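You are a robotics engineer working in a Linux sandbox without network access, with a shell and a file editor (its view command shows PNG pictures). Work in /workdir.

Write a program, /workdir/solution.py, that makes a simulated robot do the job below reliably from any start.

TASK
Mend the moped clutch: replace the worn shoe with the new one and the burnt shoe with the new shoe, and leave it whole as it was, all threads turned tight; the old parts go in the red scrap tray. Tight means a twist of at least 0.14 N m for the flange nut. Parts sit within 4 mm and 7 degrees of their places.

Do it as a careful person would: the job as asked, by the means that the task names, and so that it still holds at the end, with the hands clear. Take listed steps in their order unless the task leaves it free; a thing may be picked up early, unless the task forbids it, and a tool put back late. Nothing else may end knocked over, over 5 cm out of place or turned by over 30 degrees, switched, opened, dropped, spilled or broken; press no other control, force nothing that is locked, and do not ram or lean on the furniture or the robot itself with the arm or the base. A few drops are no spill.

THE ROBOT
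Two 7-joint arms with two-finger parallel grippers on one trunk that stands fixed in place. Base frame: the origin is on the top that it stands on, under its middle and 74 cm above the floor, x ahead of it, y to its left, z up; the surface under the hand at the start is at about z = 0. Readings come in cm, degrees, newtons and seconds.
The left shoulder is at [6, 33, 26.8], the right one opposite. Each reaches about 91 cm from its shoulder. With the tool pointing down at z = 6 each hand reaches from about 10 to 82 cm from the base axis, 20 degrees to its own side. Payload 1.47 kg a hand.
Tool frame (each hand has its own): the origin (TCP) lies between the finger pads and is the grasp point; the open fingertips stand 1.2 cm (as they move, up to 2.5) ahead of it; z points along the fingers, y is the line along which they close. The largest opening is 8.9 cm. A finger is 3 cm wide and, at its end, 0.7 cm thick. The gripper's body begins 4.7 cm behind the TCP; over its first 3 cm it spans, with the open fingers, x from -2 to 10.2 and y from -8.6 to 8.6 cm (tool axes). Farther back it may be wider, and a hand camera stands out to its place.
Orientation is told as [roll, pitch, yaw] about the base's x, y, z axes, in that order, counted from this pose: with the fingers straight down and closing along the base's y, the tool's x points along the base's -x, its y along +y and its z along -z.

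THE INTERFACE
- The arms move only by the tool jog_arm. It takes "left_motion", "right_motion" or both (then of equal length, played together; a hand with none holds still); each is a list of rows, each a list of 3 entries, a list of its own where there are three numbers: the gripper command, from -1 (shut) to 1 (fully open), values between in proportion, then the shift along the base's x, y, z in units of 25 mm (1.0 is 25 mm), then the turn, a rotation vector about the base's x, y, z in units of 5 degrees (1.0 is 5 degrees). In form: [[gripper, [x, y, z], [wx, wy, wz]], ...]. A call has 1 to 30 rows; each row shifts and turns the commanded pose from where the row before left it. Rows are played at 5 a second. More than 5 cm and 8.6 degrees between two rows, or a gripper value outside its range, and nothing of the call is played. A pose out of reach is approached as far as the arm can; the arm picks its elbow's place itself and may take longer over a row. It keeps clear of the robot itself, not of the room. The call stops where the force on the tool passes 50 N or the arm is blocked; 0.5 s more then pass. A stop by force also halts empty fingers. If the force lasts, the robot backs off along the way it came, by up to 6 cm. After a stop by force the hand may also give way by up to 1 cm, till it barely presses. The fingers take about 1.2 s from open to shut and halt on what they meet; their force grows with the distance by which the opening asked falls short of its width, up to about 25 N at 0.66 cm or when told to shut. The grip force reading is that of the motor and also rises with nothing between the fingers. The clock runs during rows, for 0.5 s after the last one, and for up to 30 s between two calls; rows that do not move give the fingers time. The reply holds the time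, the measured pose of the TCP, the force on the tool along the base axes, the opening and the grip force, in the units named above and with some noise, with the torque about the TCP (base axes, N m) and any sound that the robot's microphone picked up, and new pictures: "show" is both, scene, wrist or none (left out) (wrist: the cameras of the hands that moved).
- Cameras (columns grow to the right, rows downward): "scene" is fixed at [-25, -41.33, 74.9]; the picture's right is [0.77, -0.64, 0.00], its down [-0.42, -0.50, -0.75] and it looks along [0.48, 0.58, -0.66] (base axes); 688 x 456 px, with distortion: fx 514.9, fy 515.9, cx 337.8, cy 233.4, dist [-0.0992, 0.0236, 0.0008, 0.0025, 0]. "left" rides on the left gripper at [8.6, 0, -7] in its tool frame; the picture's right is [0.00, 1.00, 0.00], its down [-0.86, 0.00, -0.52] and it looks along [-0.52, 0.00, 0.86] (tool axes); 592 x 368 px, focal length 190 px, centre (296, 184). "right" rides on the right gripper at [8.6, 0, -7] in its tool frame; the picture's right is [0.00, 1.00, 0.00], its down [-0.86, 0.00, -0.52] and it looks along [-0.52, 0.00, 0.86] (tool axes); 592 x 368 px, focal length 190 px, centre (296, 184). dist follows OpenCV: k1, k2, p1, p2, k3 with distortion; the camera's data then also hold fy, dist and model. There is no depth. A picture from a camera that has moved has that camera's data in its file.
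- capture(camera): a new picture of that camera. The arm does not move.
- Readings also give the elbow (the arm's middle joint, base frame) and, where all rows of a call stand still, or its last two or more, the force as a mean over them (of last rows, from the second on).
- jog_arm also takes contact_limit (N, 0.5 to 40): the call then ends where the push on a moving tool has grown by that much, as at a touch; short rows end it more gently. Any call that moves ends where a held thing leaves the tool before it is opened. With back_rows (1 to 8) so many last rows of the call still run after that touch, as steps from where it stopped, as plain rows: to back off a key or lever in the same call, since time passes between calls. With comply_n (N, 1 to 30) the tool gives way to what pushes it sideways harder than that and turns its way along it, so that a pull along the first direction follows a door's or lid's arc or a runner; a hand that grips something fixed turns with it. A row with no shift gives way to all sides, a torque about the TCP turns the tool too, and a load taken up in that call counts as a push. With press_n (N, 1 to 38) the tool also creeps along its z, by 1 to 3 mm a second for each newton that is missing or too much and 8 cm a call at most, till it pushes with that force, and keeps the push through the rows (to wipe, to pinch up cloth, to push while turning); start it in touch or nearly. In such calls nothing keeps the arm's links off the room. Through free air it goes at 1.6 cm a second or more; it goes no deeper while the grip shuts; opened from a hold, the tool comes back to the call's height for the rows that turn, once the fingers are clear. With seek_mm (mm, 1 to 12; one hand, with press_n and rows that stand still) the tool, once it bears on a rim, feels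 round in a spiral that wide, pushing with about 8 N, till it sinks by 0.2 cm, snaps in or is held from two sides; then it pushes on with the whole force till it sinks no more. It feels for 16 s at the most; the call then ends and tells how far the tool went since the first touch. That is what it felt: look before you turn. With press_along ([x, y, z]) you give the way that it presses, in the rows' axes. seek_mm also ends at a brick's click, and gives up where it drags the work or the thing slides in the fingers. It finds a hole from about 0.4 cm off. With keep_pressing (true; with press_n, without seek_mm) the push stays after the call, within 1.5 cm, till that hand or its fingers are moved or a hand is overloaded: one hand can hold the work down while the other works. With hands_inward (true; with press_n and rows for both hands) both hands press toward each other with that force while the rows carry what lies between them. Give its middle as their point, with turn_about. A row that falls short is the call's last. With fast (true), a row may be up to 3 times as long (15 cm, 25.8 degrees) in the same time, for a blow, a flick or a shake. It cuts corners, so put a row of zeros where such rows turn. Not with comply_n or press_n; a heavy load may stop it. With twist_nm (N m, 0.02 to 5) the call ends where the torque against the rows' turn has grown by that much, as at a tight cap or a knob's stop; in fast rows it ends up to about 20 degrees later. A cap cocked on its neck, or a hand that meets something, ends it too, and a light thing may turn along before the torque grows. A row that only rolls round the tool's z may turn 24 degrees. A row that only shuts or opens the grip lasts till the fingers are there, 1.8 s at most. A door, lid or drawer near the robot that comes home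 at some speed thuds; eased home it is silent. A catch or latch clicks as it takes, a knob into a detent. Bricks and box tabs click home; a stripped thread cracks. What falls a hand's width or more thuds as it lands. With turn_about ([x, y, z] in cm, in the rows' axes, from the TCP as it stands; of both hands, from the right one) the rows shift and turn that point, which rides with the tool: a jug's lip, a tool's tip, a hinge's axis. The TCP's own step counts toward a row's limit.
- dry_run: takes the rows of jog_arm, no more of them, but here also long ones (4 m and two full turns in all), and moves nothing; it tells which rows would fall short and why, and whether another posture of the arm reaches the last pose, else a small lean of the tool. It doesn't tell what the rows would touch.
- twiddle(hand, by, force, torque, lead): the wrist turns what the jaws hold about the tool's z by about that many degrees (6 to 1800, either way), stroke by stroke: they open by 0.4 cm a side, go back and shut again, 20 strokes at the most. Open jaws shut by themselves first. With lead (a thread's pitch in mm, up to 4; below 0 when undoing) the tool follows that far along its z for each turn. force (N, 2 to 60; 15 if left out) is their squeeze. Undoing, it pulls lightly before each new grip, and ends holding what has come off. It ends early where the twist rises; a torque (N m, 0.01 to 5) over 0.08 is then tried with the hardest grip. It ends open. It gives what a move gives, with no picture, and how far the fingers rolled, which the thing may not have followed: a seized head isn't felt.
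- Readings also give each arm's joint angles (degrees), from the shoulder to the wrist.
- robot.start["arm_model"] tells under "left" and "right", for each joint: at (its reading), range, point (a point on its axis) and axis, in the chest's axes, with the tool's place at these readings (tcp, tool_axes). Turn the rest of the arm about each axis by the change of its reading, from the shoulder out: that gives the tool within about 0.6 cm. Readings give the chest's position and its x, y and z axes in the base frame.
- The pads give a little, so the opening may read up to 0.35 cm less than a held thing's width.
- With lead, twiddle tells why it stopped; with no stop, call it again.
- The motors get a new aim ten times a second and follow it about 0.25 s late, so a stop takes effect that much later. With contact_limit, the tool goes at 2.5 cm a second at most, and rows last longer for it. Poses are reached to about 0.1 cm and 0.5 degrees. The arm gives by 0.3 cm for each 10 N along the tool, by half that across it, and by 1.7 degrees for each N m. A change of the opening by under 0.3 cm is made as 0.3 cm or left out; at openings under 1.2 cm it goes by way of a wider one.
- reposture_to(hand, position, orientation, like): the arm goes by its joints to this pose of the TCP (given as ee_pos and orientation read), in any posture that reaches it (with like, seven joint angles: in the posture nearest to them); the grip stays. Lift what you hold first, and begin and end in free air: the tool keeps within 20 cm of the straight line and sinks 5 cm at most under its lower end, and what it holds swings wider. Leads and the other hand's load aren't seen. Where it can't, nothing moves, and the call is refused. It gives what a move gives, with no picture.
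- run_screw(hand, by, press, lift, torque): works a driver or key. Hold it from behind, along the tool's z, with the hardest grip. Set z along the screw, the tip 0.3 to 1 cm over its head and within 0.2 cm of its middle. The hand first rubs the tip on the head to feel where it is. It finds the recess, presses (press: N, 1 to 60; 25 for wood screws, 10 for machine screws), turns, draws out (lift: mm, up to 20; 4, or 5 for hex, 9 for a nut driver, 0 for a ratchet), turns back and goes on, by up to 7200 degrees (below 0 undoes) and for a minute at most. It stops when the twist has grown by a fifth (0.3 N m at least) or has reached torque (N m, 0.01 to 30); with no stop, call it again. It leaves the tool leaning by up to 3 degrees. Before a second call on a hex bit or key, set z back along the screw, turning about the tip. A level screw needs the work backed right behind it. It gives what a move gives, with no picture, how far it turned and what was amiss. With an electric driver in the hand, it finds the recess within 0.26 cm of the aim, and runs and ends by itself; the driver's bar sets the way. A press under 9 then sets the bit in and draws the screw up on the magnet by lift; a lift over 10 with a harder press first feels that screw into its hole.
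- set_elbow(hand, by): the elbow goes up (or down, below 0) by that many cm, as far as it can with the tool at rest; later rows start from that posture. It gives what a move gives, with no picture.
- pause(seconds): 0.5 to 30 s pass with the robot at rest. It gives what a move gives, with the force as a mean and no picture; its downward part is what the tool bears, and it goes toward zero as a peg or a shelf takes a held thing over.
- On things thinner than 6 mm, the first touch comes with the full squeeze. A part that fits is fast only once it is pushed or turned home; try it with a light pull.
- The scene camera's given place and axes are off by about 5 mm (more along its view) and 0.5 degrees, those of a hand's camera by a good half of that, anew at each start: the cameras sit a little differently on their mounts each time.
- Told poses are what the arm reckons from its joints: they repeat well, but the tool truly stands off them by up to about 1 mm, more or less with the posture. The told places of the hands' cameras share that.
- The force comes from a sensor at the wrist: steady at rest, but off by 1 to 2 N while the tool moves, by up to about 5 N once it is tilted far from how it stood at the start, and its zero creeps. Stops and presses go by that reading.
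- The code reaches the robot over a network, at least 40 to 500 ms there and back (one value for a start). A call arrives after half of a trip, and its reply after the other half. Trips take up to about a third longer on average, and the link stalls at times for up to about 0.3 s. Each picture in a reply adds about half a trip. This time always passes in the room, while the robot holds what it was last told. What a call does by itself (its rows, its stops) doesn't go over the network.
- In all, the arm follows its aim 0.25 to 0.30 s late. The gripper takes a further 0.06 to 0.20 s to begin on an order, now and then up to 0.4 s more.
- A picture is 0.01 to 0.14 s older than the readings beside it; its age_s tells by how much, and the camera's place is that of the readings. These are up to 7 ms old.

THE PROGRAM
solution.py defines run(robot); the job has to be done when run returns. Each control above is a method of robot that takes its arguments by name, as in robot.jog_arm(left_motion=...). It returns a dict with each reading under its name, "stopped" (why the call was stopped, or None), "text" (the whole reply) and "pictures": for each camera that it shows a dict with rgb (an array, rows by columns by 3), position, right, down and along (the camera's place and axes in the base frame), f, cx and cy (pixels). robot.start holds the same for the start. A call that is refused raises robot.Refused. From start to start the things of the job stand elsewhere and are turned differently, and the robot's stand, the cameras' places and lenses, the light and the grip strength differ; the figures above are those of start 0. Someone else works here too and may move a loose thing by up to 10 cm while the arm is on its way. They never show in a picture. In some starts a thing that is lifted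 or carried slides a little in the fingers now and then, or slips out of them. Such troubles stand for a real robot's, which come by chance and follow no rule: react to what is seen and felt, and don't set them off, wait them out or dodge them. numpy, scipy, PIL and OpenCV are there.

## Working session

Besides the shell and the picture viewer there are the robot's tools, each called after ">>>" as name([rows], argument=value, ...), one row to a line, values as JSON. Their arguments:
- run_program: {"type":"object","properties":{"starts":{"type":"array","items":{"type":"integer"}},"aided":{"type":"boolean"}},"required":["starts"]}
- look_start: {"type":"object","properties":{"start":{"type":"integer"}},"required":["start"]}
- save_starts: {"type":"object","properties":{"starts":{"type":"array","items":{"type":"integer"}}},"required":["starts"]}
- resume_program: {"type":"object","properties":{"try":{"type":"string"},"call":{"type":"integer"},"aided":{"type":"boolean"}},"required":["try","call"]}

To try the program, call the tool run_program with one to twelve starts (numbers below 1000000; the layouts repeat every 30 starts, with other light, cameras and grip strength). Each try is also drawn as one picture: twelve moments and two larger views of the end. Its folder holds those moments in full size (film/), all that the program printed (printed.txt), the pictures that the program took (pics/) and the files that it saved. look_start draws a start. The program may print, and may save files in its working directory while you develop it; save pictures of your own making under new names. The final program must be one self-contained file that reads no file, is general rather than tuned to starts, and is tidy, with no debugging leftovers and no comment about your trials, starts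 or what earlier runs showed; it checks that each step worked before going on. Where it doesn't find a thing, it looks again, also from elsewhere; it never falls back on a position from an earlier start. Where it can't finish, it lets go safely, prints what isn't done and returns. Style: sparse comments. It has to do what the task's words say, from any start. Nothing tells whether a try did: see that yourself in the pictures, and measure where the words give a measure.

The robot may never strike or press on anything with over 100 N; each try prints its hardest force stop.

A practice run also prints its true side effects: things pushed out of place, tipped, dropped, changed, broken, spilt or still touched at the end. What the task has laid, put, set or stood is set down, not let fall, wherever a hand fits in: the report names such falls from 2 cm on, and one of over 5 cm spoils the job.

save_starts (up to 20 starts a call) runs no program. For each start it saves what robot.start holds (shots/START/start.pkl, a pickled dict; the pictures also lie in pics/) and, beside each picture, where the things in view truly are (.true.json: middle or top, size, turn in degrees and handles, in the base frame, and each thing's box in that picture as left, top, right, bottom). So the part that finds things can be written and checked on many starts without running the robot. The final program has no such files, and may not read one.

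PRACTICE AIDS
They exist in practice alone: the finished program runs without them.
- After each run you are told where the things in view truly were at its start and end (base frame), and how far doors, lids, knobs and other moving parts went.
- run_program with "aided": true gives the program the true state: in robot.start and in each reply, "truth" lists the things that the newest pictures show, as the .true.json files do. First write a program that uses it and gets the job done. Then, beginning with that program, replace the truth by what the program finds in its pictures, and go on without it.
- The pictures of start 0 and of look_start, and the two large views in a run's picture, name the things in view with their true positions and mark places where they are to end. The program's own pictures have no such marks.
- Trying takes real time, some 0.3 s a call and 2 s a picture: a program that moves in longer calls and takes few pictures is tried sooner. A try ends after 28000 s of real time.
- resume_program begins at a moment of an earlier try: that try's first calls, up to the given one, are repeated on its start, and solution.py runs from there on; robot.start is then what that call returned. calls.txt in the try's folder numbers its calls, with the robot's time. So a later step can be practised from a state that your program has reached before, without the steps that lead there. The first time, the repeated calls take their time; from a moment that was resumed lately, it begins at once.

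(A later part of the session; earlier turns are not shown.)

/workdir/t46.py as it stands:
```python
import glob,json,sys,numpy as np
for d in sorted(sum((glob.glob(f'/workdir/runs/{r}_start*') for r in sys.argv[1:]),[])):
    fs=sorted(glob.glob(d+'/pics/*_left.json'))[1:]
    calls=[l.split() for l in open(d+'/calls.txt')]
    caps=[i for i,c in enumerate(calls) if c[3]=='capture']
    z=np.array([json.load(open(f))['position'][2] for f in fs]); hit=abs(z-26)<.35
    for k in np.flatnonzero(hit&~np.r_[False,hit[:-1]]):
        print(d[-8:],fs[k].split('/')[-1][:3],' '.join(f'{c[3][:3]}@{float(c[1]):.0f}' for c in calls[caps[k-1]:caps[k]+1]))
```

>>> run_program(starts=[510,511,512,513,514,515,516,517,518,519], aided=false)

```text
start 510: the program ran to its end; ended at 980 s after 392 calls; force stops 0; side effects: none; picture: runs/065_start510/film.png
truly, at the start (base frame, cm): new shoe middle [13.9, 17.9, 1.4], turned -110.0 degrees; new shoe middle [26.7, 22.9, 1.4], turned -31.0 degrees; clutch bell middle [14.5, 3.0, 6.1], turned -90.0 degrees; flange nut middle [14.5, 3.0, 9.3], turned -90.0 degrees; worn shoe middle [16.4, 2.8, 4.9], turned -90.0 degrees; burnt shoe middle [12.6, 3.2, 4.9], turned 90.0 degrees; red scrap tray top [15.5, -16.5, 0.4], turned -90.0 degrees; clutch leaflet middle [46.2, 2.8, 13.3], turned -91.0 degrees; red scrap tray middle [15.5, -16.5, 1.3], turned -90.0 degrees; red plug cap middle [26.4, 43.8, 3.4], turned -90.0 degrees; long head nut middle [21.0, 40.6, 2.1], turned -90.0 degrees; long head nut middle [21.0, 45.0, 2.1], turned -90.0 degrees; new spark plug middle [26.4, 51.6, 4.7], turned -90.0 degrees; long head nut middle [21.0, 49.4, 2.1], turned -90.0 degrees; thick washer middle [15.8, 45.0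, 2.1], turned -90.0 degrees; wooden peg board middle [18.8, 47.2, 1.2], turned -90.0 degrees
truly, at the end (base frame, cm): new shoe middle [12.6, 3.1, 4.9], turned 91.0 degrees; new shoe middle [16.5, 2.9, 4.9], turned -90.0 degrees; blue shoe spring middle [14.7, 5.6, 5.9], turned 175.0 degrees; blue shoe spring middle [14.3, 0.2, 5.9], turned 175.0 degrees; clutch bell middle [14.5, 3.0, 6.1], turned -90.0 degrees; flange nut middle [14.5, 3.0, 9.3], turned -96.0 degrees; worn shoe middle [19.8, -17.8, 1.8], turned 136.0 degrees; burnt shoe middle [13.8, -15.3, 1.8], turned 90.0 degrees; red scrap tray top [15.5, -16.5, 0.4], turned -90.0 degrees; red scrap tray middle [15.5, -16.5, 1.3], turned -90.0 degrees; clutch leaflet middle [46.2, 2.8, 13.3], turned -91.0 degrees; hollow dowel middle [10.6, 40.6, 1.6], turned -90.0 degrees
The clutch has both new shoes, its nut is tight, and the old shoes are in the tray.

start 511: the program ran to its end; ended at 908 s after 351 calls; force stops 0; side effects: none; picture: runs/065_start511/film.png
truly, at the start (base frame, cm): new shoe middle [38.4, 12.4, 1.4], turned 123.0 degrees; new shoe middle [11.7, 16.3, 1.4], turned 147.0 degrees; blue shoe spring middle [29.7, 5.7, 5.9], turned 175.0 degrees; blue shoe spring middle [29.3, 0.3, 5.9], turned 175.0 degrees; clutch bell middle [29.5, 3.0, 6.1], turned -90.0 degrees; flange nut middle [29.5, 3.0, 9.3], turned -90.0 degrees; worn shoe middle [31.4, 2.8, 4.9], turned -90.0 degrees; burnt shoe middle [27.6, 3.2, 4.9], turned 90.0 degrees; red scrap tray top [30.5, -16.5, 0.4], turned -90.0 degrees; clutch leaflet middle [56.0, 11.1, 13.3], turned -92.0 degrees; red scrap tray middle [30.5, -16.5, 1.3], turned -90.0 degrees; long head nut middle [36.0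, 40.6, 2.1], turned -90.0 degrees; thick washer middle [30.8, 40.6, 2.1], turned -90.0 degrees; red plug cap middle [41.4, 43.8, 3.4], turned -90.0 degrees; hollow dowel middle [25.6, 40.6, 1.6], turned -90.0 degrees; long head nut middle [36.0, 45.0, 2.1], turned -90.0 degrees
truly, at the end (base frame, cm): new shoe middle [27.6, 3.1, 4.9], turned 91.0 degrees; new shoe middle [31.5, 2.8, 4.9], turned -90.0 degrees; blue shoe spring middle [29.8, 5.6, 5.9], turned 176.0 degrees; blue shoe spring middle [29.4, 0.2, 5.9], turned 177.0 degrees; clutch bell middle [29.5, 3.0, 6.1], turned -90.0 degrees; flange nut middle [29.5, 3.0, 9.3], turned -154.0 degrees; worn shoe middle [34.9, -16.4, 1.8], turned 90.0 degrees; burnt shoe middle [28.3, -16.1, 1.8], turned 91.0 degrees; red scrap tray top [30.5, -16.5, 0.4], turned -90.0 degrees; red scrap tray middle [30.5, -16.5, 1.3], turned -90.0 degrees; clutch leaflet middle [56.0, 11.1, 13.3], turned -92.0 degrees; thick washer middle [30.8, 40.6, 2.1], turned -90.0 degrees; hollow dowel middle [25.6, 40.6, 1.6], turned -90.0 degrees; long head nut middle [36.0, 40.6, 2.1], turned -90.0 degrees
The clutch has both new shoes, its nut is tight, and the old shoes are in the tray.

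start 512: the program ran to its end; ended at 983 s after 349 calls; force stops 0; side effects: none; picture: runs/065_start512/film.png
truly, at the start (base frame, cm): new shoe middle [30.5, 12.8, 1.4], turned -3.0 degrees; new shoe middle [32.7, -0.1, 1.4], turned 47.0 degrees; blue shoe spring middle [19.7, 5.7, 5.9], turned 175.0 degrees; clutch bell middle [19.5, 3.0, 6.1], turned -90.0 degrees; flange nut middle [19.5, 3.0, 9.3], turned -90.0 degrees; worn shoe middle [21.4, 2.8, 4.9], turned -90.0 degrees; burnt shoe middle [17.6, 3.2, 4.9], turned 90.0 degrees; red scrap tray top [20.5, -16.5, 0.4], turned -90.0 degrees; clutch leaflet middle [51.1, 3.1, 13.3], turned -93.0 degrees; red scrap tray middle [20.5, -16.5, 1.3], turned -90.0 degrees; red plug cap middle [31.4, 43.8, 3.4], turned -90.0 degrees; long head nut middle [26.0, 40.6, 2.1], turned -90.0 degrees; thick washer middle [20.8, 40.6, 2.1], turned -90.0 degrees; long head nut middle [26.0, 45.0, 2.1], turned -90.0 degrees; hollow dowel middle [15.6, 40.6, 1.6], turned -90.0 degrees; thick washer middle [20.8, 45.0, 2.1], turned -90.0 degrees
truly, at the end (base frame, cm): new shoe middle [17.6, 3.1, 4.9], turned 91.0 degrees; new shoe middle [21.5, 2.8, 4.9], turned -91.0 degrees; blue shoe spring middle [19.7, 5.6, 5.9], turned 176.0 degrees; blue shoe spring middle [19.3, 0.3, 5.9], turned 175.0 degrees; clutch bell middle [19.5, 3.0, 6.1], turned -90.0 degrees; flange nut middle [19.5, 3.0, 9.3], turned -97.0 degrees; worn shoe middle [24.8, -17.3, 1.8], turned 90.0 degrees; burnt shoe middle [18.3, -16.4, 1.8], turned 89.0 degrees; red scrap tray top [20.5, -16.5, 0.4], turned -90.0 degrees; red scrap tray middle [20.5, -16.5, 1.3], turned -90.0 degrees; clutch leaflet middle [51.1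, 3.1, 13.3], turned -93.0 degrees; thick washer middle [20.8, 40.6, 2.1], turned -90.0 degrees; hollow dowel middle [15.6, 40.6, 1.6], turned -90.0 degrees; long head nut middle [26.0, 40.6, 2.1], turned -90.0 degrees
The clutch has both new shoes, its nut is tight, and the old shoes are in the tray.

start 513: the program ran to its end; ended at 912 s after 356 calls; force stops 0; side effects: none; picture: runs/065_start513/film.png
truly, at the start (base frame, cm): new shoe middle [15.5, 18.9, 1.4], turned 130.0 degrees; new shoe middle [28.3, 6.7, 1.4], turned -69.0 degrees; blue shoe spring middle [14.7, 5.7, 5.9], turned 175.0 degrees; clutch bell middle [14.5, 3.0, 6.1], turned -90.0 degrees; flange nut middle [14.5, 3.0, 9.3], turned -90.0 degrees; worn shoe middle [16.4, 2.8, 4.9], turned -90.0 degrees; burnt shoe middle [12.6, 3.2, 4.9], turned 90.0 degrees; red scrap tray top [15.5, -16.5, 0.4], turned -90.0 degrees; clutch leaflet middle [47.4, 5.4, 13.3], turned -89.0 degrees; red plug cap middle [26.4, 43.8, 3.4], turned -90.0 degrees; long head nut middle [21.0, 40.6, 2.1], turned -90.0 degrees; long head nut middle [21.0, 45.0, 2.1], turned -90.0 degrees; new spark plug middle [26.4, 51.6, 4.7], turned -90.0 degrees; red scrap tray middle [15.5, -16.5, 1.3], turned -90.0 degrees; long head nut middle [21.0, 49.4, 2.1], turned -90.0 degrees; wooden peg board middle [18.8, 47.2, 1.2], turned -90.0 degrees
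truly, at the end (base frame, cm): new shoe middle [16.5, 2.9, 4.9], turned -90.0 degrees; new shoe middle [12.6, 3.1, 4.9], turned 91.0 degrees; blue shoe spring middle [14.7, 5.7, 5.9], turned 176.0 degrees; blue shoe spring middle [14.3, 0.2, 5.9], turned 175.0 degrees; clutch bell middle [14.5, 3.0, 6.1], turned -90.0 degrees; flange nut middle [14.5, 3.0, 9.3], turned -97.0 degrees; worn shoe middle [20.3, -15.8, 1.8], turned 135.0 degrees; burnt shoe middle [13.7, -16.7, 1.8], turned 135.0 degrees; red scrap tray top [15.5, -16.5, 0.4], turned -90.0 degrees; red scrap tray middle [15.5, -16.5, 1.3], turned -90.0 degrees; clutch leaflet middle [47.4, 5.4, 13.3], turned -89.0 degrees; hollow dowel middle [10.6, 40.6, 1.6], turned -90.0 degrees
The clutch has both new shoes, its nut is tight, and the old shoes are in the tray.

start 514: the program ran to its end; ended at 957 s after 384 calls; force stops 0; side effects: none; picture: runs/065_start514/film.png
truly, at the start (base frame, cm): new shoe middle [34.9, 8.2, 1.4], turned -37.0 degrees; new shoe middle [16.3, 25.6, 1.4], turned -87.0 degrees; blue shoe spring middle [24.7, 10.7, 5.9], turned 175.0 degrees; blue shoe spring middle [24.3, 5.3, 5.9], turned 175.0 degrees; clutch bell middle [24.5, 8.0, 6.1], turned -90.0 degrees; flange nut middle [24.5, 8.0, 9.3], turned -90.0 degrees; worn shoe middle [26.4, 7.8, 4.9], turned -90.0 degrees; burnt shoe middle [22.5, 8.2, 4.9], turned 90.0 degrees; red scrap tray top [25.5, -11.5, 0.4], turned -90.0 degrees; clutch leaflet middle [55.4, -1.2, 13.3], turned -89.0 degrees; red scrap tray middle [25.5, -11.5, 1.3], turned -90.0 degrees; red plug cap middle [36.4, 48.8, 3.4], turned -90.0 degrees; long head nut middle [31.0, 45.6, 2.1], turned -90.0 degrees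; thick washer middle [25.8, 45.6, 2.1], turned -90.0 degrees; long head nut middle [31.0, 50.0, 2.1], turned -90.0 degrees; thick washer middle [25.8, 50.0, 2.1], turned -90.0 degrees
truly, at the end (base frame, cm): new shoe middle [22.5, 8.2, 4.9], turned 90.0 degrees; new shoe middle [26.4, 7.9, 4.9], turned -90.0 degrees; blue shoe spring middle [24.7, 10.7, 5.9], turned 176.0 degrees; blue shoe spring middle [24.2, 5.2, 5.9], turned 175.0 degrees; clutch bell middle [24.5, 8.0, 6.1], turned -90.0 degrees; flange nut middle [24.5, 8.0, 9.3], turned -96.0 degrees; worn shoe middle [30.3, -12.1, 1.8], turned 122.0 degrees; burnt shoe middle [23.7, -13.1, 1.8], turned 136.0 degrees; red scrap tray top [25.4, -11.7, 0.4], turned -90.0 degrees; red scrap tray middle [25.4, -11.7, 1.3], turned -90.0 degrees; clutch leaflet middle [55.4, -1.2, 13.3], turned -89.0 degrees; thick washer middle [25.8, 45.6, 2.1], turned -90.0 degrees; hollow dowel middle [20.6, 45.6, 1.6], turned -90.0 degrees; long head nut middle [31.0, 45.6, 2.1], turned -90.0 degrees
The clutch has both new shoes, its nut is tight, and the old shoes are in the tray.

start 515: the program ran to its end; ended at 1016 s after 389 calls; force stops 0; side effects: none; picture: runs/065_start515/film.png
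truly, at the start (base frame, cm): new shoe middle [38.3, 28.9, 1.4], turned 106.0 degrees; new shoe middle [22.0, 27.8, 1.4], turned 60.0 degrees; blue shoe spring middle [24.7, 5.7, 5.9], turned 175.0 degrees; clutch bell middle [24.5, 3.0, 6.1], turned -90.0 degrees; flange nut middle [24.5, 3.0, 9.3], turned -90.0 degrees; worn shoe middle [26.4, 2.8, 4.9], turned -90.0 degrees; burnt shoe middle [22.6, 3.2, 4.9], turned 90.0 degrees; red scrap tray top [25.5, -16.5, 0.4], turned -90.0 degrees; clutch leaflet middle [53.9, -3.8, 13.3], turned -87.0 degrees; red plug cap middle [36.4, 43.8, 3.4], turned -90.0 degrees; long head nut middle [31.0, 40.6, 2.1], turned -90.0 degrees; red scrap tray middle [25.5, -16.5, 1.3], turned -90.0 degrees; thick washer middle [25.8, 40.6, 2.1], turned -90.0 degrees; long head nut middle [31.0, 45.0, 2.1], turned -90.0 degrees; thick washer middle [25.8, 45.0, 2.1], turned -90.0 degrees; new spark plug middle [36.4, 51.6, 4.7], turned -90.0 degrees
truly, at the end (base frame, cm): new shoe middle [22.5, 3.2, 4.9], turned 90.0 degrees; new shoe middle [26.4, 2.9, 4.9], turned -89.0 degrees; blue shoe spring middle [24.6, 5.7, 5.9], turned 176.0 degrees; blue shoe spring middle [24.3, 0.3, 5.9], turned 176.0 degrees; clutch bell middle [24.5, 3.0, 6.1], turned -89.0 degrees; flange nut middle [24.5, 3.0, 9.3], turned -100.0 degrees; worn shoe middle [30.4, -16.3, 1.8], turned 90.0 degrees; burnt shoe middle [23.3, -16.4, 1.8], turned 90.0 degrees; red scrap tray top [25.5, -16.5, 0.4], turned -90.0 degrees; red scrap tray middle [25.5, -16.5, 1.3], turned -90.0 degrees; clutch leaflet middle [53.9, -3.8, 13.3], turned -87.0 degrees; thick washer middle [25.8, 40.6, 2.1], turned -90.0 degrees; hollow dowel middle [20.6, 40.6, 1.6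], turned -90.0 degrees; long head nut middle [31.0, 40.6, 2.1], turned -90.0 degrees
The clutch has both new shoes, its nut is tight, and the old shoes are in the tray.

start 516: the program ran to its end; ended at 896 s after 349 calls; force stops 0; side effects: none; picture: runs/065_start516/film.png
truly, at the start (base frame, cm): new shoe middle [20.1, 23.4, 1.4], turned -142.0 degrees; new shoe middle [39.6, 22.6, 1.4], turned -158.0 degrees; blue shoe spring middle [29.7, 10.7, 5.9], turned 175.0 degrees; blue shoe spring middle [29.3, 5.3, 5.9], turned 175.0 degrees; clutch bell middle [29.5, 8.0, 6.1], turned -90.0 degrees; flange nut middle [29.5, 8.0, 9.3], turned -90.0 degrees; worn shoe middle [31.4, 7.8, 4.9], turned -90.0 degrees; burnt shoe middle [27.6, 8.2, 4.9], turned 90.0 degrees; red scrap tray top [30.5, -11.5, 0.4], turned -90.0 degrees; clutch leaflet middle [58.1, 1.8, 13.3], turned -90.0 degrees; red scrap tray middle [30.5, -11.5, 1.3], turned -90.0 degrees; long head nut middle [36.0, 45.6, 2.1], turned -90.0 degrees; thick washer middle [30.8, 45.6, 2.1], turned -90.0 degrees; red plug cap middle [41.4, 48.8, 3.4], turned -90.0 degrees; hollow dowel middle [25.6, 45.6, 1.6], turned -90.0 degrees; long head nut middle [36.0, 50.0, 2.1], turned -90.0 degrees
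truly, at the end (base frame, cm): new shoe middle [27.6, 8.1, 4.9], turned 91.0 degrees; new shoe middle [31.5, 7.8, 4.9], turned -90.0 degrees; blue shoe spring middle [29.8, 10.6, 5.9], turned 175.0 degrees; blue shoe spring middle [29.3, 5.2, 5.9], turned 175.0 degrees; clutch bell middle [29.5, 8.0, 6.1], turned -90.0 degrees; flange nut middle [29.5, 8.0, 9.3], turned -96.0 degrees; worn shoe middle [36.0, -11.1, 1.8], turned 105.0 degrees; burnt shoe middle [28.8, -11.2, 1.8], turned 90.0 degrees; red scrap tray top [30.5, -11.5, 0.4], turned -90.0 degrees; red scrap tray middle [30.5, -11.5, 1.3], turned -90.0 degrees; clutch leaflet middle [58.1, 1.8, 13.3], turned -90.0 degrees; thick washer middle [30.8, 45.6, 2.1], turned -90.0 degrees; hollow dowel middle [25.6, 45.6, 1.6], turned -90.0 degrees; long head nut middle [36.0, 45.6, 2.1], turned -90.0 degrees
The clutch has both new shoes, its nut is tight, and the old shoes are in the tray.

start 517: the program ran to its end; ended at 926 s after 370 calls; force stops 0; side effects: none; picture: runs/065_start517/film.png
truly, at the start (base frame, cm): new shoe middle [0.4, 20.4, 1.4], turned -164.0 degrees; new shoe middle [22.1, 28.4, 1.4], turned 166.0 degrees; blue shoe spring middle [14.3, 5.3, 5.9], turned 175.0 degrees; clutch bell middle [14.5, 8.0, 6.1], turned -90.0 degrees; flange nut middle [14.5, 8.0, 9.3], turned -90.0 degrees; worn shoe middle [16.4, 7.8, 4.9], turned -90.0 degrees; burnt shoe middle [12.6, 8.2, 4.9], turned 90.0 degrees; red scrap tray top [15.5, -11.5, 0.4], turned -90.0 degrees; clutch leaflet middle [47.3, 1.8, 13.3], turned -91.0 degrees; new spark plug middle [26.4, 56.6, 4.7], turned -90.0 degrees; red plug cap middle [26.4, 48.8, 3.4], turned -90.0 degrees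; engine leaflet middle [46.4, 74.0, 13.3], turned -90.0 degrees; long head nut middle [21.0, 54.4, 2.1], turned -90.0 degrees; long head nut middle [21.0, 50.0, 2.1], turned -90.0 degrees; long head nut middle [21.0, 58.8, 2.1], turned -90.0 degrees; long head nut middle [21.0, 45.6, 2.1], turned -90.0 degrees
truly, at the end (base frame, cm): new shoe middle [12.5, 8.1, 4.9], turned 90.0 degrees; new shoe middle [16.4, 7.9, 4.9], turned -90.0 degrees; blue shoe spring middle [14.7, 10.7, 5.9], turned 176.0 degrees; blue shoe spring middle [14.3, 5.2, 5.9], turned 175.0 degrees; clutch bell middle [14.5, 8.0, 6.1], turned -89.0 degrees; flange nut middle [14.5, 8.0, 9.3], turned -97.0 degrees; worn shoe middle [20.3, -10.8, 1.8], turned 135.0 degrees; burnt shoe middle [12.8, -10.6, 1.8], turned 150.0 degrees; red scrap tray top [15.5, -11.5, 0.4], turned -90.0 degrees; red scrap tray middle [15.5, -11.5, 1.3], turned -90.0 degrees; clutch leaflet middle [47.3, 1.8, 13.3], turned -91.0 degrees
The clutch has both new shoes, its nut is tight, and the old shoes are in the tray.

start 518: the program ran to its end; ended at 857 s after 339 calls; force stops 0; side effects: none; picture: runs/065_start518/film.png
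truly, at the start (base frame, cm): new shoe middle [13.1, 16.8, 1.4], turned -123.0 degrees; new shoe middle [29.5, 15.7, 1.4], turned -57.0 degrees; blue shoe spring middle [29.7, -4.3, 5.9], turned 175.0 degrees; blue shoe spring middle [29.3, -9.7, 5.9], turned 175.0 degrees; clutch bell middle [29.5, -7.0, 6.1], turned -90.0 degrees; flange nut middle [29.5, -7.0, 9.3], turned -90.0 degrees; worn shoe middle [31.4, -7.2, 4.9], turned -90.0 degrees; burnt shoe middle [27.6, -6.8, 4.9], turned 90.0 degrees; red scrap tray top [30.5, -26.5, 0.4], turned -90.0 degrees; red scrap tray middle [30.5, -26.5, 1.3], turned -90.0 degrees; clutch leaflet middle [60.9, -8.3, 13.3], turned -88.0 degrees; long head nut middle [36.0, 30.6, 2.1], turned -90.0 degrees; thick washer middle [30.8, 30.6, 2.1], turned -90.0 degrees; red plug cap middle [41.4, 33.8, 3.4], turned -90.0 degrees; hollow dowel middle [25.6, 30.6, 1.6], turned -90.0 degrees; long head nut middle [36.0, 35.0, 2.1], turned -90.0 degrees
truly, at the end (base frame, cm): new shoe middle [27.6, -6.9, 4.9], turned 91.0 degrees; new shoe middle [31.5, -7.2, 4.9], turned -90.0 degrees; blue shoe spring middle [29.7, -4.4, 5.9], turned 176.0 degrees; blue shoe spring middle [29.3, -9.8, 5.9], turned 176.0 degrees; clutch bell middle [29.5, -7.0, 6.1], turned -90.0 degrees; flange nut middle [29.5, -7.0, 9.3], turned -96.0 degrees; worn shoe middle [34.8, -26.3, 1.8], turned 90.0 degrees; burnt shoe middle [28.2, -27.8, 1.8], turned 136.0 degrees; red scrap tray top [30.5, -26.5, 0.4], turned -90.0 degrees; red scrap tray middle [30.5, -26.5, 1.3], turned -90.0 degrees; clutch leaflet middle [60.9, -8.3, 13.3], turned -88.0 degrees; hollow dowel middle [25.6, 30.6, 1.6], turned -90.0 degrees
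The clutch has both new shoes, its nut is tight, and the old shoes are in the tray.

start 519: the program ran to its end; ended at 920 s after 375 calls; force stops 0; side effects: none; picture: runs/065_start519/film.png
truly, at the start (base frame, cm): new shoe middle [38.4, 9.4, 1.4], turned 171.0 degrees; new shoe middle [9.8, 17.0, 1.4], turned -138.0 degrees; blue shoe spring middle [24.7, 10.7, 5.9], turned 175.0 degrees; blue shoe spring middle [24.3, 5.3, 5.9], turned 175.0 degrees; clutch bell middle [24.5, 8.0, 6.1], turned -90.0 degrees; flange nut middle [24.5, 8.0, 9.3], turned -90.0 degrees; worn shoe middle [26.4, 7.8, 4.9], turned -90.0 degrees; burnt shoe middle [22.6, 8.2, 4.9], turned 90.0 degrees; red scrap tray top [25.5, -11.5, 0.4], turned -90.0 degrees; clutch leaflet middle [56.1, -0.6, 13.3], turned -94.0 degrees; red scrap tray middle [25.5, -11.5, 1.3], turned -90.0 degrees; long head nut middle [31.0, 45.6, 2.1], turned -90.0 degrees; thick washer middle [25.8, 45.6, 2.1], turned -90.0 degrees; red plug cap middle [36.4, 48.8, 3.4], turned -90.0 degrees
truly, at the end (base frame, cm): new shoe middle [26.4, 7.9, 4.9], turned -90.0 degrees; new shoe middle [22.6, 8.1, 4.9], turned 90.0 degrees; blue shoe spring middle [24.7, 10.7, 5.9], turned 176.0 degrees; blue shoe spring middle [24.2, 5.3, 5.9], turned 176.0 degrees; clutch bell middle [24.5, 8.0, 6.1], turned -89.0 degrees; flange nut middle [24.5, 8.0, 9.3], turned -96.0 degrees; worn shoe middle [30.3, -12.2, 1.8], turned 89.0 degrees; burnt shoe middle [24.3, -11.1, 1.8], turned 90.0 degrees; red scrap tray top [25.5, -11.5, 0.4], turned -90.0 degrees; red scrap tray middle [25.5, -11.5, 1.3], turned -90.0 degrees; clutch leaflet middle [56.1, -0.6, 13.3], turned -94.0 degrees
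The clutch has both new shoes, its nut is tight, and the old shoes are in the tray.
```

```bash
cd /workdir && python t46.py 065 | cut -c1-220; cmp solution.py old/final_3.py && echo same
```

```text
start510 273 cap@555 jog@558 jog@562 jog@564 dry@564 jog@567 jog@568 jog@570 dry@571 jog@573 cap@573
start510 376 cap@717 jog@720 jog@724 jog@725 dry@726 jog@727 rep@729 rep@730 rep@731 dry@732 jog@733 jog@734 jog@736 dry@736 jog@741 cap@741
start514 145 cap@346 jog@348 jog@349 jog@353 jog@355 jog@357 dry@358 jog@361 jog@362 jog@364 dry@364 jog@369 cap@369
start515 195 cap@453 jog@456 jog@460 jog@462 dry@463 jog@465 jog@466 jog@469 dry@469 jog@473 cap@473
same
```

View /workdir/runs/065_start514/film.png

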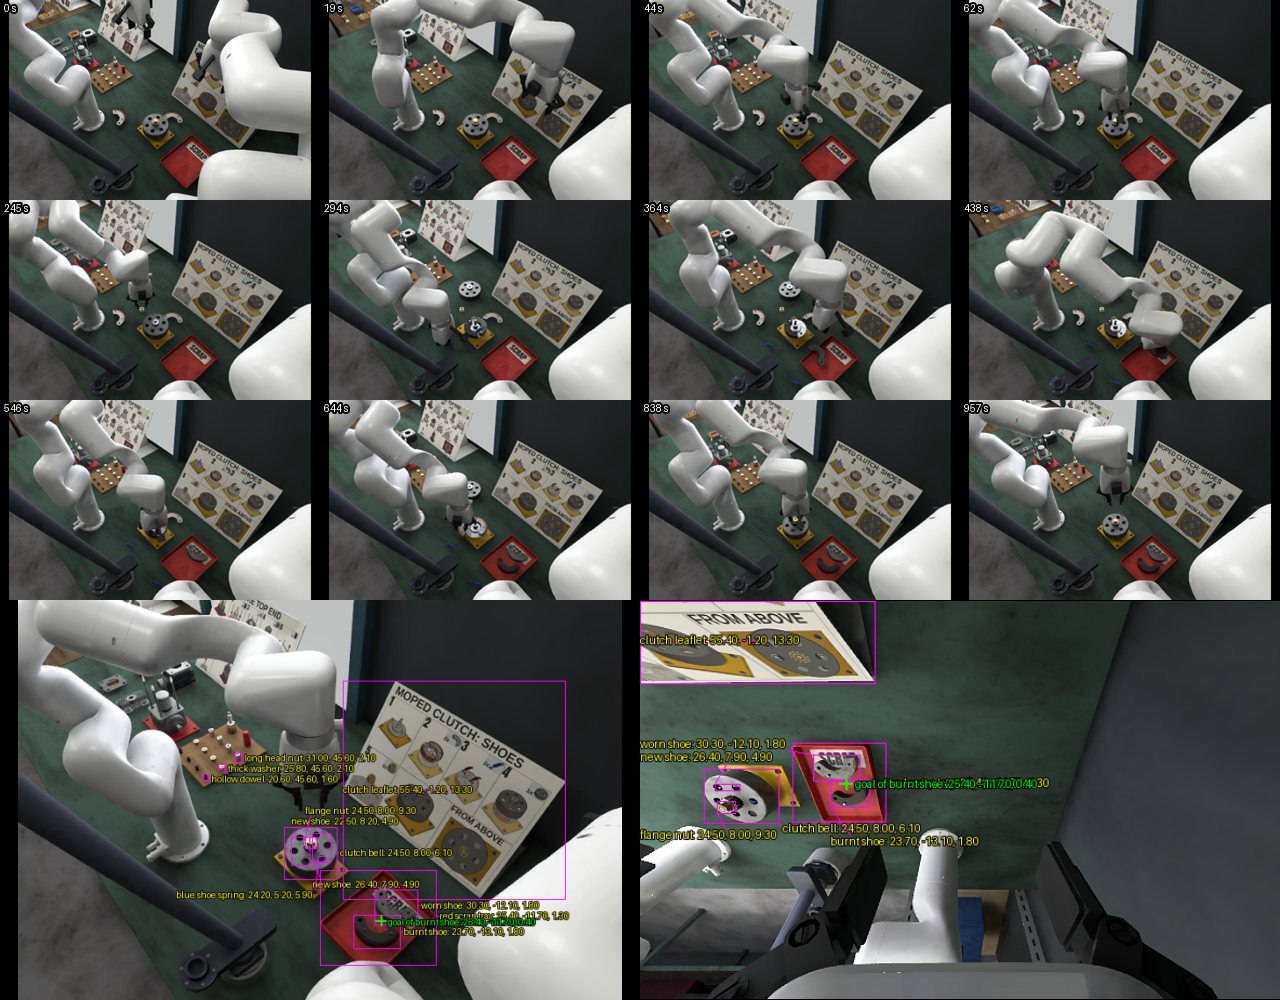

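>>> run_program(starts=[520,521,522,523,524,525,526,527,528,529], aided=false)

```text
start 520: the program ran to its end; ended at 838 s after 330 calls; force stops 0; side effects: none; picture: runs/066_start520/film.png
truly, at the start (base frame, cm): new shoe middle [48.0, 17.9, 1.4], turned -173.0 degrees; new shoe middle [16.7, 15.3, 1.4], turned -124.0 degrees; blue shoe spring middle [29.7, -4.3, 5.9], turned 175.0 degrees; blue shoe spring middle [29.3, -9.7, 5.9], turned 175.0 degrees; clutch bell middle [29.5, -7.0, 6.1], turned -90.0 degrees; flange nut middle [29.5, -7.0, 9.3], turned -90.0 degrees; worn shoe middle [31.4, -7.2, 4.9], turned -90.0 degrees; burnt shoe middle [27.6, -6.8, 4.9], turned 90.0 degrees; red scrap tray top [30.5, -26.5, 0.4], turned -90.0 degrees; long head nut middle [36.0, 30.6, 2.1], turned -90.0 degrees; thick washer middle [30.8, 30.6, 2.1], turned -90.0 degrees; red plug cap middle [41.4, 33.8, 3.4], turned -90.0 degrees; red scrap tray middle [30.5, -26.5, 1.3], turned -90.0 degrees; hollow dowel middle [25.6, 30.6, 1.6], turned -90.0 degrees; clutch leaflet middle [59.2, -13.1, 13.3], turned -93.0 degrees; long head nut middle [36.0, 35.0, 2.1], turned -90.0 degrees
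truly, at the end (base frame, cm): new shoe middle [27.6, -6.9, 4.9], turned 90.0 degrees; new shoe middle [31.4, -7.1, 4.9], turned -89.0 degrees; blue shoe spring middle [29.7, -4.3, 5.9], turned 177.0 degrees; blue shoe spring middle [29.3, -9.8, 5.9], turned 176.0 degrees; clutch bell middle [29.5, -7.0, 6.1], turned -90.0 degrees; flange nut middle [29.5, -7.0, 9.3], turned -94.0 degrees; worn shoe middle [34.9, -26.2, 1.8], turned 90.0 degrees; burnt shoe middle [28.3, -27.8, 1.8], turned 135.0 degrees; red scrap tray top [30.5, -26.5, 0.4], turned -90.0 degrees; red scrap tray middle [30.5, -26.5, 1.3], turned -90.0 degrees; clutch leaflet middle [59.2, -13.1, 13.3], turned -93.0 degrees; thick washer middle [30.8, 30.6, 2.1], turned -90.0 degrees; hollow dowel middle [25.6, 30.6, 1.6], turned -90.0 degrees; long head nut middle [36.0, 30.6, 2.1], turned -90.0 degrees
The clutch has both new shoes, its nut is tight, and the old shoes are in the tray.

start 521: the program ran to its end; ended at 874 s after 349 calls; force stops 0; side effects: none; picture: runs/066_start521/film.png
truly, at the start (base frame, cm): new shoe middle [12.2, 8.5, 1.4], turned 8.0 degrees; new shoe middle [34.4, 17.1, 1.4], turned 73.0 degrees; blue shoe spring middle [29.7, -4.3, 5.9], turned 175.0 degrees; blue shoe spring middle [29.3, -9.7, 5.9], turned 175.0 degrees; clutch bell middle [29.5, -7.0, 6.1], turned -90.0 degrees; flange nut middle [29.5, -7.0, 9.3], turned -90.0 degrees; worn shoe middle [31.4, -7.2, 4.9], turned -90.0 degrees; burnt shoe middle [27.6, -6.8, 4.9], turned 90.0 degrees; red scrap tray top [30.5, -26.5, 0.4], turned -90.0 degrees; clutch leaflet middle [55.8, 3.7, 13.3], turned -87.0 degrees; red scrap tray middle [30.5, -26.5, 1.3], turned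 -90.0 degrees; long head nut middle [36.0, 30.6, 2.1], turned -90.0 degrees; thick washer middle [30.8, 30.6, 2.1], turned -90.0 degrees; red plug cap middle [41.4, 33.8, 3.4], turned -90.0 degrees; hollow dowel middle [25.6, 30.6, 1.6], turned -90.0 degrees; long head nut middle [36.0, 35.0, 2.1], turned -90.0 degrees
truly, at the end (base frame, cm): new shoe middle [27.5, -6.8, 4.9], turned 90.0 degrees; new shoe middle [31.4, -7.1, 4.9], turned -90.0 degrees; blue shoe spring middle [29.7, -4.3, 5.9], turned 176.0 degrees; blue shoe spring middle [29.2, -9.7, 5.9], turned 176.0 degrees; clutch bell middle [29.5, -7.0, 6.1], turned -90.0 degrees; flange nut middle [29.5, -7.0, 9.3], turned -95.0 degrees; worn shoe middle [34.9, -27.3, 1.8], turned 89.0 degrees; burnt shoe middle [28.3, -27.3, 1.8], turned 90.0 degrees; red scrap tray top [30.5, -26.5, 0.4], turned -90.0 degrees; red scrap tray middle [30.5, -26.5, 1.3], turned -90.0 degrees; clutch leaflet middle [55.8, 3.7, 13.3], turned -87.0 degrees; thick washer middle [30.8, 30.6, 2.1], turned -90.0 degrees; hollow dowel middle [25.6, 30.6, 1.6], turned -90.0 degrees; long head nut middle [36.0, 30.6, 2.1], turned -90.0 degrees
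The clutch has both new shoes, its nut is tight, and the old shoes are in the tray.

start 522: the program ran to its end; ended at 1021 s after 367 calls; force stops 0; side effects: none; picture: runs/066_start522/film.png
truly, at the start (base frame, cm): new shoe middle [15.1, 19.5, 1.4], turned -56.0 degrees; new shoe middle [37.9, 1.8, 1.4], turned 130.0 degrees; blue shoe spring middle [24.3, -4.7, 5.9], turned 175.0 degrees; clutch bell middle [24.5, -2.0, 6.1], turned -90.0 degrees; flange nut middle [24.5, -2.0, 9.3], turned -90.0 degrees; worn shoe middle [26.4, -2.2, 4.9], turned -90.0 degrees; burnt shoe middle [22.6, -1.8, 4.9], turned 90.0 degrees; red scrap tray top [25.5, -21.5, 0.4], turned -90.0 degrees; red plug cap middle [36.4, 38.8, 3.4], turned -90.0 degrees; clutch leaflet middle [55.9, -2.9, 13.3], turned -89.0 degrees; long head nut middle [31.0, 35.6, 2.1], turned -90.0 degrees; thick washer middle [25.8, 35.6, 2.1], turned -90.0 degrees; long head nut middle [31.0, 40.0, 2.1], turned -90.0 degrees; new spark plug middle [36.4, 46.6, 4.7], turned -90.0 degrees; thick washer middle [25.8, 40.0, 2.1], turned -90.0 degrees; red scrap tray middle [25.5, -21.5, 1.3], turned -90.0 degrees
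truly, at the end (base frame, cm): new shoe middle [22.6, -1.9, 4.9], turned 91.0 degrees; new shoe middle [26.5, -2.1, 4.9], turned -90.0 degrees; blue shoe spring middle [24.7, 0.7, 5.9], turned 176.0 degrees; blue shoe spring middle [24.3, -4.8, 5.9], turned 176.0 degrees; clutch bell middle [24.5, -2.0, 6.1], turned -90.0 degrees; flange nut middle [24.5, -2.0, 9.3], turned 87.0 degrees; worn shoe middle [29.9, -21.3, 1.8], turned 90.0 degrees; burnt shoe middle [23.4, -21.2, 1.8], turned 91.0 degrees; red scrap tray top [25.5, -21.5, 0.4], turned -90.0 degrees; red scrap tray middle [25.5, -21.5, 1.3], turned -90.0 degrees; clutch leaflet middle [55.9, -2.9, 13.3], turned -89.0 degrees; hollow dowel middle [20.6, 35.6, 1.6], turned -90.0 degrees
The clutch has both new shoes, its nut is tight, and the old shoes are in the tray.

start 523: the program ran to its end; ended at 722 s after 338 calls; force stops 0; side effects: none; picture: runs/066_start523/film.png
truly, at the start (base frame, cm): new shoe middle [10.0, 20.9, 1.4], turned -73.0 degrees; new shoe middle [34.2, 25.7, 1.4], turned 74.0 degrees; clutch bell middle [24.5, 8.0, 6.1], turned -90.0 degrees; flange nut middle [24.5, 8.0, 9.3], turned -90.0 degrees; worn shoe middle [26.4, 7.8, 4.9], turned -90.0 degrees; burnt shoe middle [22.6, 8.2, 4.9], turned 90.0 degrees; red scrap tray top [25.5, -11.5, 0.4], turned -90.0 degrees; clutch leaflet middle [51.1, 4.0, 13.3], turned -92.0 degrees; red plug cap middle [36.4, 48.8, 3.4], turned -90.0 degrees; new spark plug middle [36.4, 56.6, 4.7], turned -90.0 degrees; long head nut middle [31.0, 45.6, 2.1], turned -90.0 degrees; long head nut middle [31.0, 50.0, 2.1], turned -90.0 degrees; long head nut middle [31.0, 54.4, 2.1], turned -90.0 degrees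; long head nut middle [31.0, 58.8, 2.1], turned -90.0 degrees; wooden peg board middle [28.8, 52.2, 1.2], turned -90.0 degrees; engine leaflet middle [56.4, 74.0, 13.3], turned -90.0 degrees
truly, at the end (base frame, cm): new shoe middle [22.5, 8.2, 4.9], turned 90.0 degrees; new shoe middle [26.4, 7.9, 4.9], turned -89.0 degrees; clutch bell middle [24.5, 8.0, 6.1], turned -84.0 degrees; flange nut middle [14.0, 10.0, 0.7], turned 30.0 degrees; worn shoe middle [30.3, -12.4, 1.8], turned 89.0 degrees; burnt shoe middle [23.8, -12.3, 1.8], turned 90.0 degrees; red scrap tray top [25.5, -11.5, 0.4], turned -90.0 degrees; clutch leaflet middle [51.1, 4.0, 13.3], turned -92.0 degrees; red scrap tray middle [25.5, -11.5, 1.3], turned -90.0 degrees; hollow dowel middle [20.6, 45.6, 1.6], turned -90.0 degrees; long head nut middle [31.0, 45.6, 2.1], turned -90.0 degrees
Stopped because the left arm could not change its posture (it found no way there; nothing moved). Not done: putting the bell on; tightening the nut.

start 524: the program ran to its end; ended at 920 s after 358 calls; force stops 0; side effects: none; picture: runs/066_start524/film.png
truly, at the start (base frame, cm): new shoe middle [34.4, 18.6, 1.4], turned 91.0 degrees; new shoe middle [20.8, 19.0, 1.4], turned -10.0 degrees; blue shoe spring middle [29.3, 0.3, 5.9], turned 175.0 degrees; clutch bell middle [29.5, 3.0, 6.1], turned -90.0 degrees; flange nut middle [29.5, 3.0, 9.3], turned -90.0 degrees; worn shoe middle [31.4, 2.8, 4.9], turned -90.0 degrees; burnt shoe middle [27.6, 3.2, 4.9], turned 90.0 degrees; red scrap tray top [30.5, -16.5, 0.4], turned -90.0 degrees; red scrap tray middle [30.5, -16.5, 1.3], turned -90.0 degrees; clutch leaflet middle [61.6, 9.8, 13.3], turned -86.0 degrees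; long head nut middle [36.0, 40.6, 2.1], turned -90.0 degrees; thick washer middle [30.8, 40.6, 2.1], turned -90.0 degrees; red plug cap middle [41.4, 43.8, 3.4], turned -90.0 degrees
truly, at the end (base frame, cm): new shoe middle [27.6, 3.1, 4.9], turned 91.0 degrees; new shoe middle [31.4, 2.9, 4.9], turned -90.0 degrees; blue shoe spring middle [29.6, 5.7, 5.9], turned 176.0 degrees; blue shoe spring middle [29.3, 0.3, 5.9], turned 176.0 degrees; clutch bell middle [29.5, 3.0, 6.1], turned -89.0 degrees; flange nut middle [29.5, 3.0, 9.3], turned -98.0 degrees; worn shoe middle [34.9, -16.3, 1.8], turned 90.0 degrees; burnt shoe middle [28.3, -16.3, 1.8], turned 90.0 degrees; red scrap tray top [30.5, -16.5, 0.4], turned -90.0 degrees; red scrap tray middle [30.5, -16.5, 1.3], turned -90.0 degrees; clutch leaflet middle [61.6, 9.8, 13.3], turned -86.0 degrees; thick washer middle [30.8, 40.6, 2.1], turned -90.0 degrees; hollow dowel middle [25.6, 40.6, 1.6], turned -90.0 degrees; long head nut middle [36.0, 40.6, 2.1], turned -90.0 degrees
The clutch has both new shoes, its nut is tight, and the old shoes are in the tray.

start 525: the program ran to its end; ended at 867 s after 318 calls; force stops 0; side effects: none; picture: runs/066_start525/film.png
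truly, at the start (base frame, cm): new shoe middle [32.9, -1.0, 1.4], turned 104.0 degrees; new shoe middle [19.5, 13.4, 1.4], turned 48.0 degrees; clutch bell middle [19.5, -2.0, 6.1], turned -90.0 degrees; flange nut middle [19.5, -2.0, 9.3], turned -90.0 degrees; worn shoe middle [21.4, -2.2, 4.9], turned -90.0 degrees; burnt shoe middle [17.6, -1.8, 4.9], turned 90.0 degrees; red scrap tray top [20.5, -21.5, 0.4], turned -90.0 degrees; clutch leaflet middle [52.2, -12.9, 13.3], turned -89.0 degrees; red scrap tray middle [20.5, -21.5, 1.3], turned -90.0 degrees; red plug cap middle [31.4, 38.8, 3.4], turned -90.0 degrees; long head nut middle [26.0, 35.6, 2.1], turned -90.0 degrees; thick washer middle [20.8, 35.6, 2.1], turned -90.0 degrees; long head nut middle [26.0, 40.0, 2.1], turned -90.0 degrees
truly, at the end (base frame, cm): new shoe middle [17.5, -1.8, 4.9], turned 90.0 degrees; new shoe middle [21.4, -2.1, 4.9], turned -89.0 degrees; blue shoe spring middle [19.7, 0.7, 5.9], turned 176.0 degrees; blue shoe spring middle [19.2, -4.7, 5.9], turned 176.0 degrees; clutch bell middle [19.5, -2.0, 6.1], turned -90.0 degrees; flange nut middle [19.5, -2.0, 9.3], turned -95.0 degrees; worn shoe middle [25.3, -21.3, 1.8], turned 90.0 degrees; burnt shoe middle [18.3, -21.3, 1.8], turned 90.0 degrees; red scrap tray top [20.5, -21.5, 0.4], turned -90.0 degrees; red scrap tray middle [20.5, -21.5, 1.3], turned -90.0 degrees; clutch leaflet middle [52.2, -12.9, 13.3], turned -89.0 degrees; thick washer middle [20.8, 35.6, 2.1], turned -90.0 degrees; hollow dowel middle [15.6, 35.6, 1.6], turned -90.0 degrees; long head nut middle [26.0, 35.6, 2.1], turned -90.0 degrees
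The clutch has both new shoes, its nut is tight, and the old shoes are in the tray.

start 526: the program ran to its end; ended at 990 s after 380 calls; force stops 0; side effects: none; picture: runs/066_start526/film.png
truly, at the start (base frame, cm): new shoe middle [25.0, 24.2, 1.4], turned -125.0 degrees; new shoe middle [27.9, 11.6, 1.4], turned -41.0 degrees; blue shoe spring middle [24.7, 0.7, 5.9], turned 175.0 degrees; blue shoe spring middle [24.3, -4.7, 5.9], turned 175.0 degrees; clutch bell middle [24.5, -2.0, 6.1], turned -90.0 degrees; flange nut middle [24.5, -2.0, 9.3], turned -90.0 degrees; worn shoe middle [26.4, -2.2, 4.9], turned -90.0 degrees; burnt shoe middle [22.6, -1.8, 4.9], turned 90.0 degrees; red scrap tray top [25.5, -21.5, 0.4], turned -90.0 degrees; clutch leaflet middle [54.9, -2.0, 13.3], turned -89.0 degrees; long head nut middle [31.0, 35.6, 2.1], turned -90.0 degrees; red plug cap middle [36.4, 38.8, 3.4], turned -90.0 degrees; thick washer middle [25.8, 35.6, 2.1], turned -90.0 degrees; red scrap tray middle [25.5, -21.5, 1.3], turned -90.0 degrees; long head nut middle [31.0, 40.0, 2.1], turned -90.0 degrees; hollow dowel middle [20.6, 35.6, 1.6], turned -90.0 degrees
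truly, at the end (base frame, cm): new shoe middle [26.5, -2.2, 4.9], turned -90.0 degrees; new shoe middle [22.6, -1.9, 4.9], turned 91.0 degrees; blue shoe spring middle [24.7, 0.7, 5.9], turned 176.0 degrees; blue shoe spring middle [24.3, -4.8, 5.9], turned 176.0 degrees; clutch bell middle [24.5, -2.0, 6.1], turned -89.0 degrees; flange nut middle [24.5, -2.0, 9.3], turned 82.0 degrees; worn shoe middle [29.8, -22.5, 1.8], turned 88.0 degrees; burnt shoe middle [23.8, -21.2, 1.8], turned 91.0 degrees; red scrap tray top [25.5, -21.5, 0.4], turned -90.0 degrees; red scrap tray middle [25.5, -21.5, 1.3], turned -90.0 degrees; clutch leaflet middle [54.9, -2.0, 13.3], turned -89.0 degrees; thick washer middle [25.8, 35.6, 2.1], turned -90.0 degrees; hollow dowel middle [20.6, 35.6, 1.6], turned -90.0 degrees; long head nut middle [31.0, 35.6, 2.1], turned -90.0 degrees
The clutch has both new shoes, its nut is tight, and the old shoes are in the tray.

start 527: the program ran to its end; ended at 836 s after 319 calls; force stops 0; side effects: none; picture: runs/066_start527/film.png
truly, at the start (base frame, cm): new shoe middle [1.1, 11.2, 1.4], turned 89.0 degrees; new shoe middle [27.2, 27.2, 1.4], turned 143.0 degrees; blue shoe spring middle [19.7, 5.7, 5.9], turned 175.0 degrees; clutch bell middle [19.5, 3.0, 6.1], turned -90.0 degrees; flange nut middle [19.5, 3.0, 9.3], turned -90.0 degrees; worn shoe middle [21.4, 2.8, 4.9], turned -90.0 degrees; burnt shoe middle [17.6, 3.2, 4.9], turned 90.0 degrees; red scrap tray top [20.5, -16.5, 0.4], turned -90.0 degrees; clutch leaflet middle [52.4, 1.1, 13.3], turned -89.0 degrees; red scrap tray middle [20.5, -16.5, 1.3], turned -90.0 degrees; red plug cap middle [31.4, 43.8, 3.4], turned -90.0 degrees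; long head nut middle [26.0, 40.6, 2.1], turned -90.0 degrees; thick washer middle [20.8, 40.6, 2.1], turned -90.0 degrees; long head nut middle [26.0, 45.0, 2.1], turned -90.0 degrees; new spark plug middle [31.4, 51.6, 4.7], turned -90.0 degrees; thick washer middle [20.8, 45.0, 2.1], turned -90.0 degrees
truly, at the end (base frame, cm): new shoe middle [17.6, 3.1, 4.9], turned 90.0 degrees; new shoe middle [21.4, 2.9, 4.9], turned -89.0 degrees; blue shoe spring middle [19.6, 5.7, 5.9], turned 176.0 degrees; blue shoe spring middle [19.2, 0.2, 5.9], turned 176.0 degrees; clutch bell middle [19.5, 3.0, 6.1], turned -90.0 degrees; flange nut middle [19.5, 3.0, 9.3], turned -96.0 degrees; worn shoe middle [24.8, -17.2, 1.8], turned 90.0 degrees; burnt shoe middle [18.2, -16.2, 1.8], turned 90.0 degrees; red scrap tray top [20.5, -16.5, 0.4], turned -90.0 degrees; red scrap tray middle [20.5, -16.5, 1.3], turned -90.0 degrees; clutch leaflet middle [52.4, 1.1, 13.3], turned -89.0 degrees; hollow dowel middle [15.6, 40.6, 1.6], turned -90.0 degrees
The clutch has both new shoes, its nut is tight, and the old shoes are in the tray.

start 528: the program ran to its end; ended at 915 s after 334 calls; force stops 0; side effects: none; picture: runs/066_start528/film.png
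truly, at the start (base frame, cm): new shoe middle [30.0, 31.5, 1.4], turned 127.0 degrees; blue shoe spring middle [19.7, 10.7, 5.9], turned 175.0 degrees; clutch bell middle [19.5, 8.0, 6.1], turned -90.0 degrees; flange nut middle [19.5, 8.0, 9.3], turned -90.0 degrees; worn shoe middle [21.4, 7.8, 4.9], turned -90.0 degrees; burnt shoe middle [17.5, 8.2, 4.9], turned 90.0 degrees; red scrap tray top [20.5, -11.5, 0.4], turned -90.0 degrees; clutch leaflet middle [50.4, 7.5, 13.3], turned -93.0 degrees; red scrap tray middle [20.5, -11.5, 1.3], turned -90.0 degrees; red plug cap middle [31.4, 48.8, 3.4], turned -90.0 degrees; long head nut middle [26.0, 45.6, 2.1], turned -90.0 degrees; long head nut middle [26.0, 50.0, 2.1], turned -90.0 degrees; thick washer middle [20.8, 45.6, 2.1], turned -90.0 degrees; new spark plug middle [31.4, 56.6, 4.7], turned -90.0 degrees; thick washer middle [20.8, 50.0, 2.1], turned -90.0 degrees; long head nut middle [26.0, 54.4, 2.1], turned -90.0 degrees
truly, at the end (base frame, cm): new shoe middle [17.6, 8.1, 4.9], turned 90.0 degrees; new shoe middle [21.5, 7.9, 4.9], turned -90.0 degrees; blue shoe spring middle [19.7, 10.6, 5.9], turned 176.0 degrees; blue shoe spring middle [19.3, 5.3, 5.9], turned 175.0 degrees; clutch bell middle [19.5, 8.0, 6.1], turned -90.0 degrees; flange nut middle [19.5, 8.0, 9.3], turned -96.0 degrees; worn shoe middle [25.3, -11.2, 1.8], turned 90.0 degrees; burnt shoe middle [18.8, -11.8, 1.8], turned 136.0 degrees; red scrap tray top [20.5, -11.5, 0.4], turned -90.0 degrees; red scrap tray middle [20.5, -11.5, 1.3], turned -90.0 degrees; clutch leaflet middle [50.4, 7.5, 13.3], turned -93.0 degrees; thick washer middle [20.8, 45.6, 2.1], turned -90.0 degrees; hollow dowel middle [15.6, 45.6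, 1.6], turned -90.0 degrees; long head nut middle [26.0, 45.6, 2.1], turned -90.0 degrees
The clutch has both new shoes, its nut is tight, and the old shoes are in the tray.

start 529: the program ran to its end; ended at 876 s after 371 calls; force stops 0; side effects: none; picture: runs/066_start529/film.png
truly, at the start (base frame, cm): new shoe middle [18.6, 23.3, 1.4], turned -120.0 degrees; new shoe middle [16.1, 8.0, 1.4], turned 126.0 degrees; blue shoe spring middle [29.7, 5.7, 5.9], turned 175.0 degrees; blue shoe spring middle [29.3, 0.3, 5.9], turned 175.0 degrees; clutch bell middle [29.5, 3.0, 6.1], turned -90.0 degrees; flange nut middle [29.5, 3.0, 9.3], turned -90.0 degrees; worn shoe middle [31.4, 2.8, 4.9], turned -90.0 degrees; burnt shoe middle [27.6, 3.2, 4.9], turned 90.0 degrees; red scrap tray top [30.5, -16.5, 0.4], turned -90.0 degrees; clutch leaflet middle [57.8, -3.8, 13.3], turned -105.0 degrees; red scrap tray middle [30.5, -16.5, 1.3], turned -90.0 degrees; long head nut middle [36.0, 40.6, 2.1], turned -90.0 degrees; red plug cap middle [41.4, 43.8, 3.4], turned -90.0 degrees; thick washer middle [30.8, 40.6, 2.1], turned -90.0 degrees; long head nut middle [36.0, 45.0, 2.1], turned -90.0 degrees; hollow dowel middle [25.6, 40.6, 1.6], turned -90.0 degrees
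truly, at the end (base frame, cm): new shoe middle [27.6, 3.1, 4.9], turned 91.0 degrees; new shoe middle [31.5, 2.7, 4.9], turned -91.0 degrees; blue shoe spring middle [29.8, 5.6, 5.9], turned 175.0 degrees; blue shoe spring middle [29.3, 0.2, 5.9], turned 175.0 degrees; clutch bell middle [29.5, 3.0, 6.1], turned -89.0 degrees; flange nut middle [29.5, 3.0, 9.3], turned -96.0 degrees; worn shoe middle [34.8, -17.4, 1.8], turned 89.0 degrees; burnt shoe middle [28.4, -16.2, 1.8], turned 90.0 degrees; red scrap tray top [30.5, -16.5, 0.4], turned -90.0 degrees; red scrap tray middle [30.5, -16.5, 1.3], turned -90.0 degrees; clutch leaflet middle [57.8, -3.8, 13.3], turned -105.0 degrees; long head nut middle [36.0, 40.6, 2.1], turned -90.0 degrees
The clutch has both new shoes, its nut is tight, and the old shoes are in the tray.
```

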